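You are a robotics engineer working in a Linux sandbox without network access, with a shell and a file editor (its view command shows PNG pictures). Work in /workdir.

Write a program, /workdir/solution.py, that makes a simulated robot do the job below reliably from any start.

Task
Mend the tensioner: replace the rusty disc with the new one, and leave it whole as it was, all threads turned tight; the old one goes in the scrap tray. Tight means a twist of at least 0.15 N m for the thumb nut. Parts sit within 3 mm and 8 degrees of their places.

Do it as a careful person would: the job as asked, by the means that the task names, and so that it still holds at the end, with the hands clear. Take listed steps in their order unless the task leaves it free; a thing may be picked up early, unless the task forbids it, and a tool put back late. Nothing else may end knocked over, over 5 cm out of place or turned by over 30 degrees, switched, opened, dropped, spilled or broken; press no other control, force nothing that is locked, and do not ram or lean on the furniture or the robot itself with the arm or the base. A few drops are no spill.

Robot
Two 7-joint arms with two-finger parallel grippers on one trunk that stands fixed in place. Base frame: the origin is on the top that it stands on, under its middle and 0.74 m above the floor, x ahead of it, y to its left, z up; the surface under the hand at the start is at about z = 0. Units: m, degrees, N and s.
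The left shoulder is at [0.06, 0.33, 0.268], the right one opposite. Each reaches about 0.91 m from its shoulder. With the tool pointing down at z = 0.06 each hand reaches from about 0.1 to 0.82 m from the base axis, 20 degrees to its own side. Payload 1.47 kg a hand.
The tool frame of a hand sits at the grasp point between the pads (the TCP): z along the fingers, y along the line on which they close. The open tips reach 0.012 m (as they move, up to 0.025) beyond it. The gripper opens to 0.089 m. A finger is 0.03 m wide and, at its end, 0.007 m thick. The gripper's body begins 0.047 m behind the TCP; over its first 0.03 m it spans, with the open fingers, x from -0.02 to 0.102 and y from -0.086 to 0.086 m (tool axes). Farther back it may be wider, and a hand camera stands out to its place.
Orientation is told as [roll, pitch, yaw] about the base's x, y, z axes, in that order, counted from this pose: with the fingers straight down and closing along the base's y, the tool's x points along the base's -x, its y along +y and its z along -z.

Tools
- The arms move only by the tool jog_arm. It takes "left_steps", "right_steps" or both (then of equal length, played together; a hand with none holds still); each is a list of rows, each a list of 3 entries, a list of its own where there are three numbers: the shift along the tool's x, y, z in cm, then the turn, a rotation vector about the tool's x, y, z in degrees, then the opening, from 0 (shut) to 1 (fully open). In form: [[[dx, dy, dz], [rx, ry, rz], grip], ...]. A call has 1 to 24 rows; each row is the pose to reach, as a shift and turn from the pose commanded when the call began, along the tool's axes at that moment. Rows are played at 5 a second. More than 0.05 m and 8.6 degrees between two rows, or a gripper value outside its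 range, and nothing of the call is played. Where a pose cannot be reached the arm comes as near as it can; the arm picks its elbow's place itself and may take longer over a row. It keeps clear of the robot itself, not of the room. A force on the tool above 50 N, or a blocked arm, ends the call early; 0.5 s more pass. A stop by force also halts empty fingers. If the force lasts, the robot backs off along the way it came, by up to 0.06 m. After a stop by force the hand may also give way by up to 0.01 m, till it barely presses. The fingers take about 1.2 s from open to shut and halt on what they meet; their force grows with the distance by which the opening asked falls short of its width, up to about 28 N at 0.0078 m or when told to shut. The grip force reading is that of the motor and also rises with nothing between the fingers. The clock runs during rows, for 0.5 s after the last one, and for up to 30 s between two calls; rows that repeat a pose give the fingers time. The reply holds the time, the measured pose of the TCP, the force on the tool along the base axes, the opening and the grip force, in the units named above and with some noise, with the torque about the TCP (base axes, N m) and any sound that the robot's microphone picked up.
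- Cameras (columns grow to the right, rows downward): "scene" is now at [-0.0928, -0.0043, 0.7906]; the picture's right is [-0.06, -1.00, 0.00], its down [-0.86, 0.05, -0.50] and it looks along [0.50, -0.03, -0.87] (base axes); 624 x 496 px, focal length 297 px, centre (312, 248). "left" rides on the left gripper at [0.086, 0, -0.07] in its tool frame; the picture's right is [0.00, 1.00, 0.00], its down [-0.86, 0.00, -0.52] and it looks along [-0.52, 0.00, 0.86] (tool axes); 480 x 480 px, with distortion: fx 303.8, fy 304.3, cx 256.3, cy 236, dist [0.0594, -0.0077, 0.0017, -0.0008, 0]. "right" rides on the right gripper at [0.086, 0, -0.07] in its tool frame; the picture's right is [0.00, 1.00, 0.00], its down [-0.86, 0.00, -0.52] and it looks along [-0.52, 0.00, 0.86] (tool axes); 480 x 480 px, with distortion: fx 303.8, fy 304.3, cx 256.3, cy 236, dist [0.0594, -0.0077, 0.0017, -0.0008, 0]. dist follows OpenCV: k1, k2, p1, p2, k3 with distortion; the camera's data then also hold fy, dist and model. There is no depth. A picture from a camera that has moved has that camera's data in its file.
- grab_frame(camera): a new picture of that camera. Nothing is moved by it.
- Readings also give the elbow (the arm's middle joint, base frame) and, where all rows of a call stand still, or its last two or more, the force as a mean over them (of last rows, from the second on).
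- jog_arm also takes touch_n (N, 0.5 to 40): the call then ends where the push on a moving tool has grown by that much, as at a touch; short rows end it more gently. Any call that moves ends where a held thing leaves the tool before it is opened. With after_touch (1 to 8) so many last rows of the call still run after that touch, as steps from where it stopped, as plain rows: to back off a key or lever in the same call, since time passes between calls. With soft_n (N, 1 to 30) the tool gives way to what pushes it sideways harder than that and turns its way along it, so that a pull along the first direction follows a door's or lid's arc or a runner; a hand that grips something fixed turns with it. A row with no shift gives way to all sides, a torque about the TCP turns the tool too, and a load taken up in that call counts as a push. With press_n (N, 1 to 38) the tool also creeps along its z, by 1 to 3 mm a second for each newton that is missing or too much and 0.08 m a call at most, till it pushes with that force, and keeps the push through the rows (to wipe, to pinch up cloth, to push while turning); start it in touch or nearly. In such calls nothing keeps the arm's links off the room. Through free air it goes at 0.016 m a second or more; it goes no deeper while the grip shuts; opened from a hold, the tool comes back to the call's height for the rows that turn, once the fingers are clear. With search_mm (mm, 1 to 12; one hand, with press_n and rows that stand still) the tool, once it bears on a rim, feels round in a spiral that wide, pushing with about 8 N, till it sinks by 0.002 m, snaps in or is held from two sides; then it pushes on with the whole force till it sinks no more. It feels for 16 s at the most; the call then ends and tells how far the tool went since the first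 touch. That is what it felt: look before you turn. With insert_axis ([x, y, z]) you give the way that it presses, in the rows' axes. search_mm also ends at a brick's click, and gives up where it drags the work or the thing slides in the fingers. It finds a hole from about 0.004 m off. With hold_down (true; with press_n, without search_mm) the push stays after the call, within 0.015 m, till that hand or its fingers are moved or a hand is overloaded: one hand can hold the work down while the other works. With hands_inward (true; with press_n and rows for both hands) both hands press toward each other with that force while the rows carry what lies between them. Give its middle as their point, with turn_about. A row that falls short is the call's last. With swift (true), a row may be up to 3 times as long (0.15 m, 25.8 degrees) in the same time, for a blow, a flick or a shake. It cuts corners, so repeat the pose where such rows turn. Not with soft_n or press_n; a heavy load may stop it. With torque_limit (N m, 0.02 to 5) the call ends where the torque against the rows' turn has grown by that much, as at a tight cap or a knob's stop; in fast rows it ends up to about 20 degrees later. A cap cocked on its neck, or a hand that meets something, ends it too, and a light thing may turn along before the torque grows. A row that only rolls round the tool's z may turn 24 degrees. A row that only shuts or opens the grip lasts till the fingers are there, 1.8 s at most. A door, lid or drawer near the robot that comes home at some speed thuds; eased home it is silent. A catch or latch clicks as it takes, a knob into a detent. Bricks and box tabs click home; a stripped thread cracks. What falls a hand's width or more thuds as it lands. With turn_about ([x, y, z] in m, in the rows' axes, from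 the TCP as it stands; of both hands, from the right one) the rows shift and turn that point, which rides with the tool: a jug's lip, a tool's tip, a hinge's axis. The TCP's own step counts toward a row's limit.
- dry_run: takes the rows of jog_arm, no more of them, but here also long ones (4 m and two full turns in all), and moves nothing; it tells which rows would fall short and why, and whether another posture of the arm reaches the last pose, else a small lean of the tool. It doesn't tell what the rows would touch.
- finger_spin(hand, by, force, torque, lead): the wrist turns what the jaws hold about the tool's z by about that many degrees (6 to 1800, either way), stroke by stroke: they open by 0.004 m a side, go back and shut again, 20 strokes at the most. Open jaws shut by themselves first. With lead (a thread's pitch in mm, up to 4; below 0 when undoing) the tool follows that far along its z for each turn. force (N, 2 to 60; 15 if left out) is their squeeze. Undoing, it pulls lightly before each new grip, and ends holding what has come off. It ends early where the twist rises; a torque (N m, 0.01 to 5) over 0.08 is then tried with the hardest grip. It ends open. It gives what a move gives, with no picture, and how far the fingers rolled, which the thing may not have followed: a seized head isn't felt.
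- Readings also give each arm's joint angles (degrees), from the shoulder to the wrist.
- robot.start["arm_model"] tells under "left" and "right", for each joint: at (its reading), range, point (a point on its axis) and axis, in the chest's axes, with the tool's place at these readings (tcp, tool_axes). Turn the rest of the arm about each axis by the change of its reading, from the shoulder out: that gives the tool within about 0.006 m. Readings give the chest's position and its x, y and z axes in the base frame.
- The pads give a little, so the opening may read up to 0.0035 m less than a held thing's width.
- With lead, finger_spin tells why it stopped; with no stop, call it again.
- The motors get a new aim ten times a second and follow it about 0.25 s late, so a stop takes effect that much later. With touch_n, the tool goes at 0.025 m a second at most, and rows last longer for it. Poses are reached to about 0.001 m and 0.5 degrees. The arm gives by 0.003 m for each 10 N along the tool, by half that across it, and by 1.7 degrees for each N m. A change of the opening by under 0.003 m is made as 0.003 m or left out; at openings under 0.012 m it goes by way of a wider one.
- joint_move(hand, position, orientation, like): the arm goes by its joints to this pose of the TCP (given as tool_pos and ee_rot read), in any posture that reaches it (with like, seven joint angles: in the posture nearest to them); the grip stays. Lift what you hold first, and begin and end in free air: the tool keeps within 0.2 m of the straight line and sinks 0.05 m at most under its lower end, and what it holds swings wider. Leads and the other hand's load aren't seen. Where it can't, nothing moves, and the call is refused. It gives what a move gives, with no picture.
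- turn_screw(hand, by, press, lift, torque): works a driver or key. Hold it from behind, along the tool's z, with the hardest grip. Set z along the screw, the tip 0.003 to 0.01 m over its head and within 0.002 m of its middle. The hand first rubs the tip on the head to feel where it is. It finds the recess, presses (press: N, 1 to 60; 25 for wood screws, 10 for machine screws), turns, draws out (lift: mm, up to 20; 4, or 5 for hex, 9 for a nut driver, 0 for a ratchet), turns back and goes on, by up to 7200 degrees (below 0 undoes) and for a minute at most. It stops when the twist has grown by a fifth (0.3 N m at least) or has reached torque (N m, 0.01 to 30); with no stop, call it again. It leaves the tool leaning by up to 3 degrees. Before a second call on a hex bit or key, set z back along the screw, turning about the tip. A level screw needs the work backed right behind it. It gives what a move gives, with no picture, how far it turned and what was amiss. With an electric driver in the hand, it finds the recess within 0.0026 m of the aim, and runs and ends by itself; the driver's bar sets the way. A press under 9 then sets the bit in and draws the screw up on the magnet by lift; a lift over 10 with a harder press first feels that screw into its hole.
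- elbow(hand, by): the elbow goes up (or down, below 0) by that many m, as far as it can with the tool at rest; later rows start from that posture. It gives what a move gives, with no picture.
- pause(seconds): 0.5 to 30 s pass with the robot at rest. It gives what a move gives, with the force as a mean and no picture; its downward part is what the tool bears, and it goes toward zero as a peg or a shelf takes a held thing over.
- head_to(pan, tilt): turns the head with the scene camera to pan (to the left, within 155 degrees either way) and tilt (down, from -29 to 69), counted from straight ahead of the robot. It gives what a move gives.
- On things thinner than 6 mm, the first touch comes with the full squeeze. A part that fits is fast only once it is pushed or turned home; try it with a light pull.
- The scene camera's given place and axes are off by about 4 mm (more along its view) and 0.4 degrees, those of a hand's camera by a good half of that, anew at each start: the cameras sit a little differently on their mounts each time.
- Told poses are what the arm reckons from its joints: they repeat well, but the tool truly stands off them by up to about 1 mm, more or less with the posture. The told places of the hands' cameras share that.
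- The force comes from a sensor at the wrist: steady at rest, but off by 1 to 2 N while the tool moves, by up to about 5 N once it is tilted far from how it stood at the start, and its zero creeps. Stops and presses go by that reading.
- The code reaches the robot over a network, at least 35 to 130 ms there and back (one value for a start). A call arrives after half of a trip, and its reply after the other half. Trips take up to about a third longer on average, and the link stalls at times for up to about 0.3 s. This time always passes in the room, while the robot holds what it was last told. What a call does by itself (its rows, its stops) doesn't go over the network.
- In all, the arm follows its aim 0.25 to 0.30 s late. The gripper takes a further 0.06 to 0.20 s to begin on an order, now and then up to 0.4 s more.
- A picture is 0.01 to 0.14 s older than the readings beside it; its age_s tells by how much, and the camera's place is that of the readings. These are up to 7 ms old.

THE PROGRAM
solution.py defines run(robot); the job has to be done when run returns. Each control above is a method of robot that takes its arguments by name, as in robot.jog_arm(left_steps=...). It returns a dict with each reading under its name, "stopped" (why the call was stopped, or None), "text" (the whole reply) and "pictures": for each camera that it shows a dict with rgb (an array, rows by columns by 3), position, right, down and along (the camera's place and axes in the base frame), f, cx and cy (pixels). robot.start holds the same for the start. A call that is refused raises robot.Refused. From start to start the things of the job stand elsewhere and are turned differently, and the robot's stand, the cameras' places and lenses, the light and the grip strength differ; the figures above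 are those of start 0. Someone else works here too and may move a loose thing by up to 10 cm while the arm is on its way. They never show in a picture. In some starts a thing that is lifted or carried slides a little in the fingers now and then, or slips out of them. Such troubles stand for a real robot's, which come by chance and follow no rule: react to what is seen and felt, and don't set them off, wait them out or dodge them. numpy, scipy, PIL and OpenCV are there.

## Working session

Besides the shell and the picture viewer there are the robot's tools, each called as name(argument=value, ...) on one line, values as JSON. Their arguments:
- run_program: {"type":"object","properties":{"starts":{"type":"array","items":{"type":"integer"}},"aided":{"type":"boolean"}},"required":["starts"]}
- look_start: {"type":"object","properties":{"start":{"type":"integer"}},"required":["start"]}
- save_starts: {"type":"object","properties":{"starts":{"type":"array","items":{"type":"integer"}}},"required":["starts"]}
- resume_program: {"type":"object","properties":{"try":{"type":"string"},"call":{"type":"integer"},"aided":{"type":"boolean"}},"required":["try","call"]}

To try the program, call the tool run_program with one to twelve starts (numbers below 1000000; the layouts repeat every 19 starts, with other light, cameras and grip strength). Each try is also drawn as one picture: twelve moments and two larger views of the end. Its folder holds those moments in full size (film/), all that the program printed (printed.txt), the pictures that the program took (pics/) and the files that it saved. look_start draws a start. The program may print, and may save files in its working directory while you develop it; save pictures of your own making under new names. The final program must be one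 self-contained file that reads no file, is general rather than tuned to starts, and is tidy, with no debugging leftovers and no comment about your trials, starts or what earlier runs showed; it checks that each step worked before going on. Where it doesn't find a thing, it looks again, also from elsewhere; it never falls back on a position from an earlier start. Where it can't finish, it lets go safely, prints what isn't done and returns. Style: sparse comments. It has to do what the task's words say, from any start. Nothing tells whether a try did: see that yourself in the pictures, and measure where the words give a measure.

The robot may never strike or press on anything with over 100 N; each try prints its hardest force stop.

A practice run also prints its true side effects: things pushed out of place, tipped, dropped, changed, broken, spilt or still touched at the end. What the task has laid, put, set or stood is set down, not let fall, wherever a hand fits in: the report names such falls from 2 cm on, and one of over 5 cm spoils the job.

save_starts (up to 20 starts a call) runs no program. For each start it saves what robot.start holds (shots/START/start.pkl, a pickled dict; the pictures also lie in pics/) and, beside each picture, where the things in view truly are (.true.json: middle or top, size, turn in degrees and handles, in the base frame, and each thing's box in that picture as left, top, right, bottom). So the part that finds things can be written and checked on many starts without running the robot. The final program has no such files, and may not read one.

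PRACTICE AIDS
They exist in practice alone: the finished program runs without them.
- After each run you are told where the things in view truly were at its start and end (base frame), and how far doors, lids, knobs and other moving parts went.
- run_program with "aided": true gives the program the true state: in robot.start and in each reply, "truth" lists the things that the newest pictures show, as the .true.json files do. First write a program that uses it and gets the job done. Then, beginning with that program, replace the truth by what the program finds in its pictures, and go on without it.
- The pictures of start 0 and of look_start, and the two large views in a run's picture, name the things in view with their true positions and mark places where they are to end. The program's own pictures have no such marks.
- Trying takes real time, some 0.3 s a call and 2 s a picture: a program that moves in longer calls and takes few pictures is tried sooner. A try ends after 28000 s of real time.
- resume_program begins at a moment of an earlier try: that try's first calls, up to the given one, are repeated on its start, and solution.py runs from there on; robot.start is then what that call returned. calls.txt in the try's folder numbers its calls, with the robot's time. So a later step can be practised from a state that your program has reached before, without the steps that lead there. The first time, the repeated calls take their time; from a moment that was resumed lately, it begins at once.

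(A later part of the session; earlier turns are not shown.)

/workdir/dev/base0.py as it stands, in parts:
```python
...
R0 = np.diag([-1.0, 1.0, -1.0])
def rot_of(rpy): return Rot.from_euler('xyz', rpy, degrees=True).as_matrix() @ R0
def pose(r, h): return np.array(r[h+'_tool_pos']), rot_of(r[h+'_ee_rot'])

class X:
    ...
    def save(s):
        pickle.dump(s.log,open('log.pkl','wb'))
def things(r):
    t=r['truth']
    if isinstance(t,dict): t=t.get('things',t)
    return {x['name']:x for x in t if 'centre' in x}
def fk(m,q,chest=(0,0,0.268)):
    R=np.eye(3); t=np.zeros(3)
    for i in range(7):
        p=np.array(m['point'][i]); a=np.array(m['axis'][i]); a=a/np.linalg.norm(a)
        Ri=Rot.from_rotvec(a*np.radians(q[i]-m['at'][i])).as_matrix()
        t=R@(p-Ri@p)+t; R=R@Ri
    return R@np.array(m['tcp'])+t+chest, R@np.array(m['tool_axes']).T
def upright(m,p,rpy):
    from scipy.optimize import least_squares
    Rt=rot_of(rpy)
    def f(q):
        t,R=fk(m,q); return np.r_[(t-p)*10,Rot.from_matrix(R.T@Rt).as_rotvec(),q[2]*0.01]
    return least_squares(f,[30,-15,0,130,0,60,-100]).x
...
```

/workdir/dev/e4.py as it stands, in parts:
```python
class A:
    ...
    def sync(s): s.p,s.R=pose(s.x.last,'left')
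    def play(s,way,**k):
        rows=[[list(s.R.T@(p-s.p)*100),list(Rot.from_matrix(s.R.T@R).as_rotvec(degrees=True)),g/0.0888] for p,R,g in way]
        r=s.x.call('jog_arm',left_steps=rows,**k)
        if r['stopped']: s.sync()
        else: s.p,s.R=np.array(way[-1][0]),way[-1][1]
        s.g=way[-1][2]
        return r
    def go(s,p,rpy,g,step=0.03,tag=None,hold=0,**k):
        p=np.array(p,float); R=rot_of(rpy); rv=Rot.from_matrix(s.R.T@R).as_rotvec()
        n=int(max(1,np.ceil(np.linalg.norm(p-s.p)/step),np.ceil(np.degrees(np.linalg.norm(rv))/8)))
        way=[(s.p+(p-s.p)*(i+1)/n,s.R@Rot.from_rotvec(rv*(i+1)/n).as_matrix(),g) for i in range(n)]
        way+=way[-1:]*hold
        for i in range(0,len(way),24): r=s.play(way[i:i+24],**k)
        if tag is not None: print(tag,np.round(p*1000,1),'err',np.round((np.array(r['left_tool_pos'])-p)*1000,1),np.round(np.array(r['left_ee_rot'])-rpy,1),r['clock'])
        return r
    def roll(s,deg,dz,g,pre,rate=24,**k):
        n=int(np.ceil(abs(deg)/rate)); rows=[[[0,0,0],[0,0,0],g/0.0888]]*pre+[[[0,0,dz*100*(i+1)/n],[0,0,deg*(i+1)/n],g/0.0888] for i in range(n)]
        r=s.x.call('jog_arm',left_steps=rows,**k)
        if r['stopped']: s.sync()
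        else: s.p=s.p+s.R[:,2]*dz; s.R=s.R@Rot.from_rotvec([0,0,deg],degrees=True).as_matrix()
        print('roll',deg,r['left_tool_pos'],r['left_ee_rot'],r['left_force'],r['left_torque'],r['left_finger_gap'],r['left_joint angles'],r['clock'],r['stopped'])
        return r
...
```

View /workdir/v/a.png

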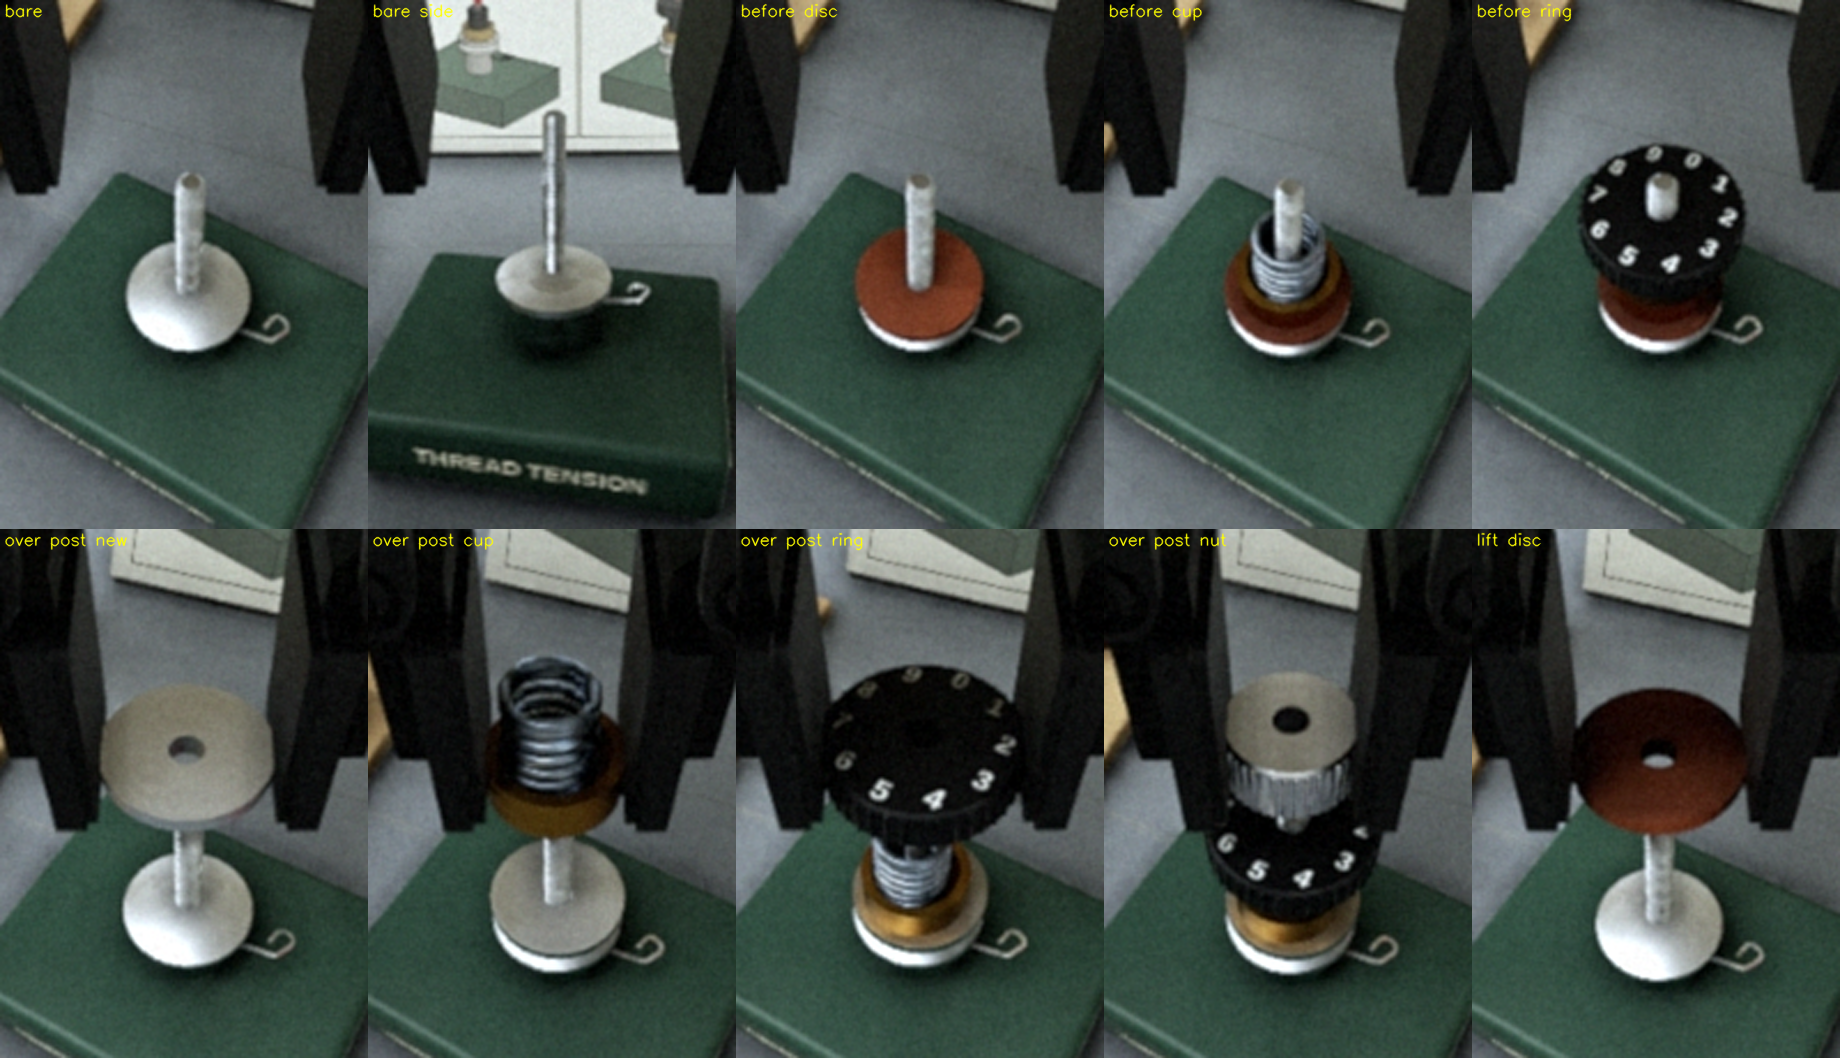

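```bash
cd /workdir; sed -n '/^class A/,/^def run/p' dev/e4.py | sed '$d' | grep -v "print('roll'" > dev/e5.py; cat >> dev/e5.py <<'EOF'
def reach(gap): return 0.012+np.sqrt(0.055**2-(0.035465-(0.0888-gap)/2)**2)-0.042039
def rect_dist(t,p):
    a=np.radians(t['yaw']); d=np.array(p)-t['centre'][:2]; l=np.array([d[0]*np.cos(a)+d[1]*np.sin(a),-d[0]*np.sin(a)+d[1]*np.cos(a)])
    return np.linalg.norm(np.maximum(np.abs(l)-np.array(t['size'][:2])/2,0))
def run(robot):
    x = X(robot); M=robot.start['arm_model']
    T = things(robot.start)
    NAMES=('tensioner block','thumb nut','number ring','tension spring','spring cup','rusty disc','new disc','scrap tray','spare disc holder','parts board')
    def snap(tag,cam='left'):
        r=x.snap(cam,tag); ch=[]
        for n,t in things(r).items():
            o=T.get(n)
            if n in NAMES and (o is None or np.abs(np.subtract(o['centre'],t['centre'])).max()>0.0025 or abs(o['tilt']-t['tilt'])>2):
                ch.append('%s %s y%d t%d'%(n.split()[-1] if 'disc' not in n else n,np.round(np.array(t['centre'])*1000).astype(int),t['yaw'],t['tilt']))
            T[n]=t
        L=x.last
        print('%5.0f'%L['clock'],tag,np.round(np.array(L['left_tool_pos'])*1000).astype(int),'gap',L['left_finger_gap'],'|','; '.join(ch))
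    oc=x.call
    def call(name,show=False,**k):
        r=oc(name,show,**k)
        extra=[l for l in r['text'].split('\n') if not l.startswith(('left_','right_','clock','chest','head pan','left joints')) and 'as much as was asked' not in l]
        if extra: print('      >>',r['clock'],extra)
        return r
    x.call=call
    C=lambda n: np.array(T[n]['centre'][:2])
    q=[0,-30,0,112,0,98,-140]; p,R=fk(M['right'],q); rpy=Rot.from_matrix(R@R0).as_euler('xyz',degrees=True)
    r=x.call('joint_move',hand='right',position=list(p),orientation=list(rpy),like=q)
    Y=(0,0,20); G=0.0888
    p=[0.33,0.03,0.28]; q=upright(M['left'],p,(0,0,0))
    r=x.call('joint_move',hand='left',position=p,orientation=[0,0,0],like=list(q))
    a=A(x); a.p=np.array(p); a.R=rot_of((0,0,0))
    snap('survey'); snap('scene','scene')
    for dx,z,yaw in ((0,0.18,0),(0,0.125,-20),(0.02,0.16,60),(0,0.125,120),(0,0.125,20)):
        b=C('tensioner block'); a.go([b[0]+dx,b[1],z],(0,0,yaw),G,hold=1); snap('cal')
    def at(c,z,g=None,y=Y,**k): return a.go([c[0],c[1],z],y,a.g if g is None else g,**k)
    def grip(g): return a.play([(a.p,a.R,g)])
    def lower(c,z):
        r=at(c,z,step=0.003,touch_n=2.0)
        if r['left_tool_pos'][2]>z+0.004:
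            r=x.call('jog_arm',left_steps=[[[0,0,0],[0,0,0],0]]*4,press_n=6,search_mm=3); a.sync()
        return r
    b=C('tensioner block')
    at(b,0.135,0.034,(0,0,-10)); at(b,0.1138,0.034,(0,0,-10))
    for i in range(9):
        grip(0); r=a.roll(-270,-0.00075,0.0,0)
        if i>=7:
            z=a.p[2]; r=a.go(a.p+[0,0,0.004],(0,0,260),0,step=0.002,touch_n=4)
            print('pull',r['left_force'],r['stopped'] is not None,r['left_tool_pos'][2]-z)
            if not r['stopped']: break
            a.go([b[0],b[1],z],(0,0,260),0)
        grip(0.032); a.roll(270,0,0.032,0)
    a.go([a.p[0],a.p[1],0.135],(0,0,260),0); a.roll(240,0,0,0); snap('held nut')
    spots=[]
    for k in range(3):
        best=None
        for px in np.arange(0.18,0.46,0.01):
            for py in np.arange(-0.12,0.26,0.01):
                c=np.array([px,py]); d=np.linalg.norm(c-b)
                if d<0.135 or np.hypot(px-0.06,py-0.33)<0.22 or any(np.linalg.norm(c-s)<0.06 for s in spots): continue
                if (best is None or d<best[0]) and all(rect_dist(t,c)>0.04 for n,t in T.items() if n not in NAMES[1:7]): best=(d,c)
        spots.append(best[1])
    parts=[('thumb nut',.024,.087,.002),('number ring',.035,.078,0.002),('spring cup',.025,.055,.002)]
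    for k,(n,d,z,tip) in enumerate(parts):
        off=tip+reach(d)
        if k:
            at(C('tensioner block'),0.135,d+0.014); snap('before '+n); b=C('tensioner block'); at(b,z+off); grip(0); at(b,0.106+off); snap('held '+n)
        at(spots[k],0.106+off); at(spots[k],0.008+off); snap('low '+n)
        at(spots[k],off-0.003,step=0.002,touch_n=2.0)
        grip(d+0.014); at(spots[k],0.06); snap('laid '+n); at(spots[k],0.135)
    off=0.0008+reach(0.032)
    at(C('tensioner block'),0.135,0.046); snap('before rusty disc'); b=C('tensioner block'); at(b,0.05+off); grip(0); at(b,0.106+off); snap('held rusty disc')
    at(C('scrap tray'),0.106+off); snap('over tray'); tr=C('scrap tray'); at(tr,0.012+off); at(tr,0.001+off,step=0.002,touch_n=2.0); grip(0.044); at(tr,0.135); snap('tray')
    at(C('new disc'),0.135,0.046); snap('high new disc'); at(C('new disc'),0.07); snap('before new disc'); hd=C('new disc'); at(hd,0.016+off); grip(0); at(hd,0.106+off); snap('held new disc')
    b=C('tensioner block'); at(b,0.106+off); snap('over new disc'); b=C('tensioner block'); at(b,0.106+off); at(b,0.099+off)
    lower(b,0.048+off); grip(0.044); at(b,0.135); snap('on new disc')
    for k,(n,d,z,tip) in list(enumerate(parts))[::-1]:
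        off=tip+reach(d)
        at(C(n),0.135,d+0.014); snap('high '+n); at(C(n),0.06); snap('before '+n); c=C(n); at(c,off); grip(0); at(c,0.106+off)
        at(b,0.106+off); snap('over '+n); b=C('tensioner block'); at(b,0.106+off); at(b,0.099+off)
        if k:
            lower(b,z-0.002+off); grip(d+0.012); at(b,0.135); snap('on '+n)
    a.roll(-240,0,0,0)
    r=at(b,0.09+off,y=(0,0,260),step=0.002,touch_n=2.0); snap('nut set')
    for i in range(11):
        r=a.roll(270,0.00075,0.0,0,rate=24 if i<7 else 12,torque_limit=0.2)
        print('tighten',r['left_tool_pos'],r['left_force'],r['left_torque'],r['left_ee_rot'])
        if r['stopped']: break
        if i==0: snap('first turn')
        grip(0.032); a.roll(-270,0,0.032,0); grip(0)
    grip(0.04); p,R=pose(x.last,'left'); a.go([p[0],p[1],0.135],x.last['left_ee_rot'],0.04); snap('end')
    x.save()
EOF
cat dev/base0.py dev/e5.py > solution.py; python3 -m py_compile solution.py
```

```text
(no output)
```

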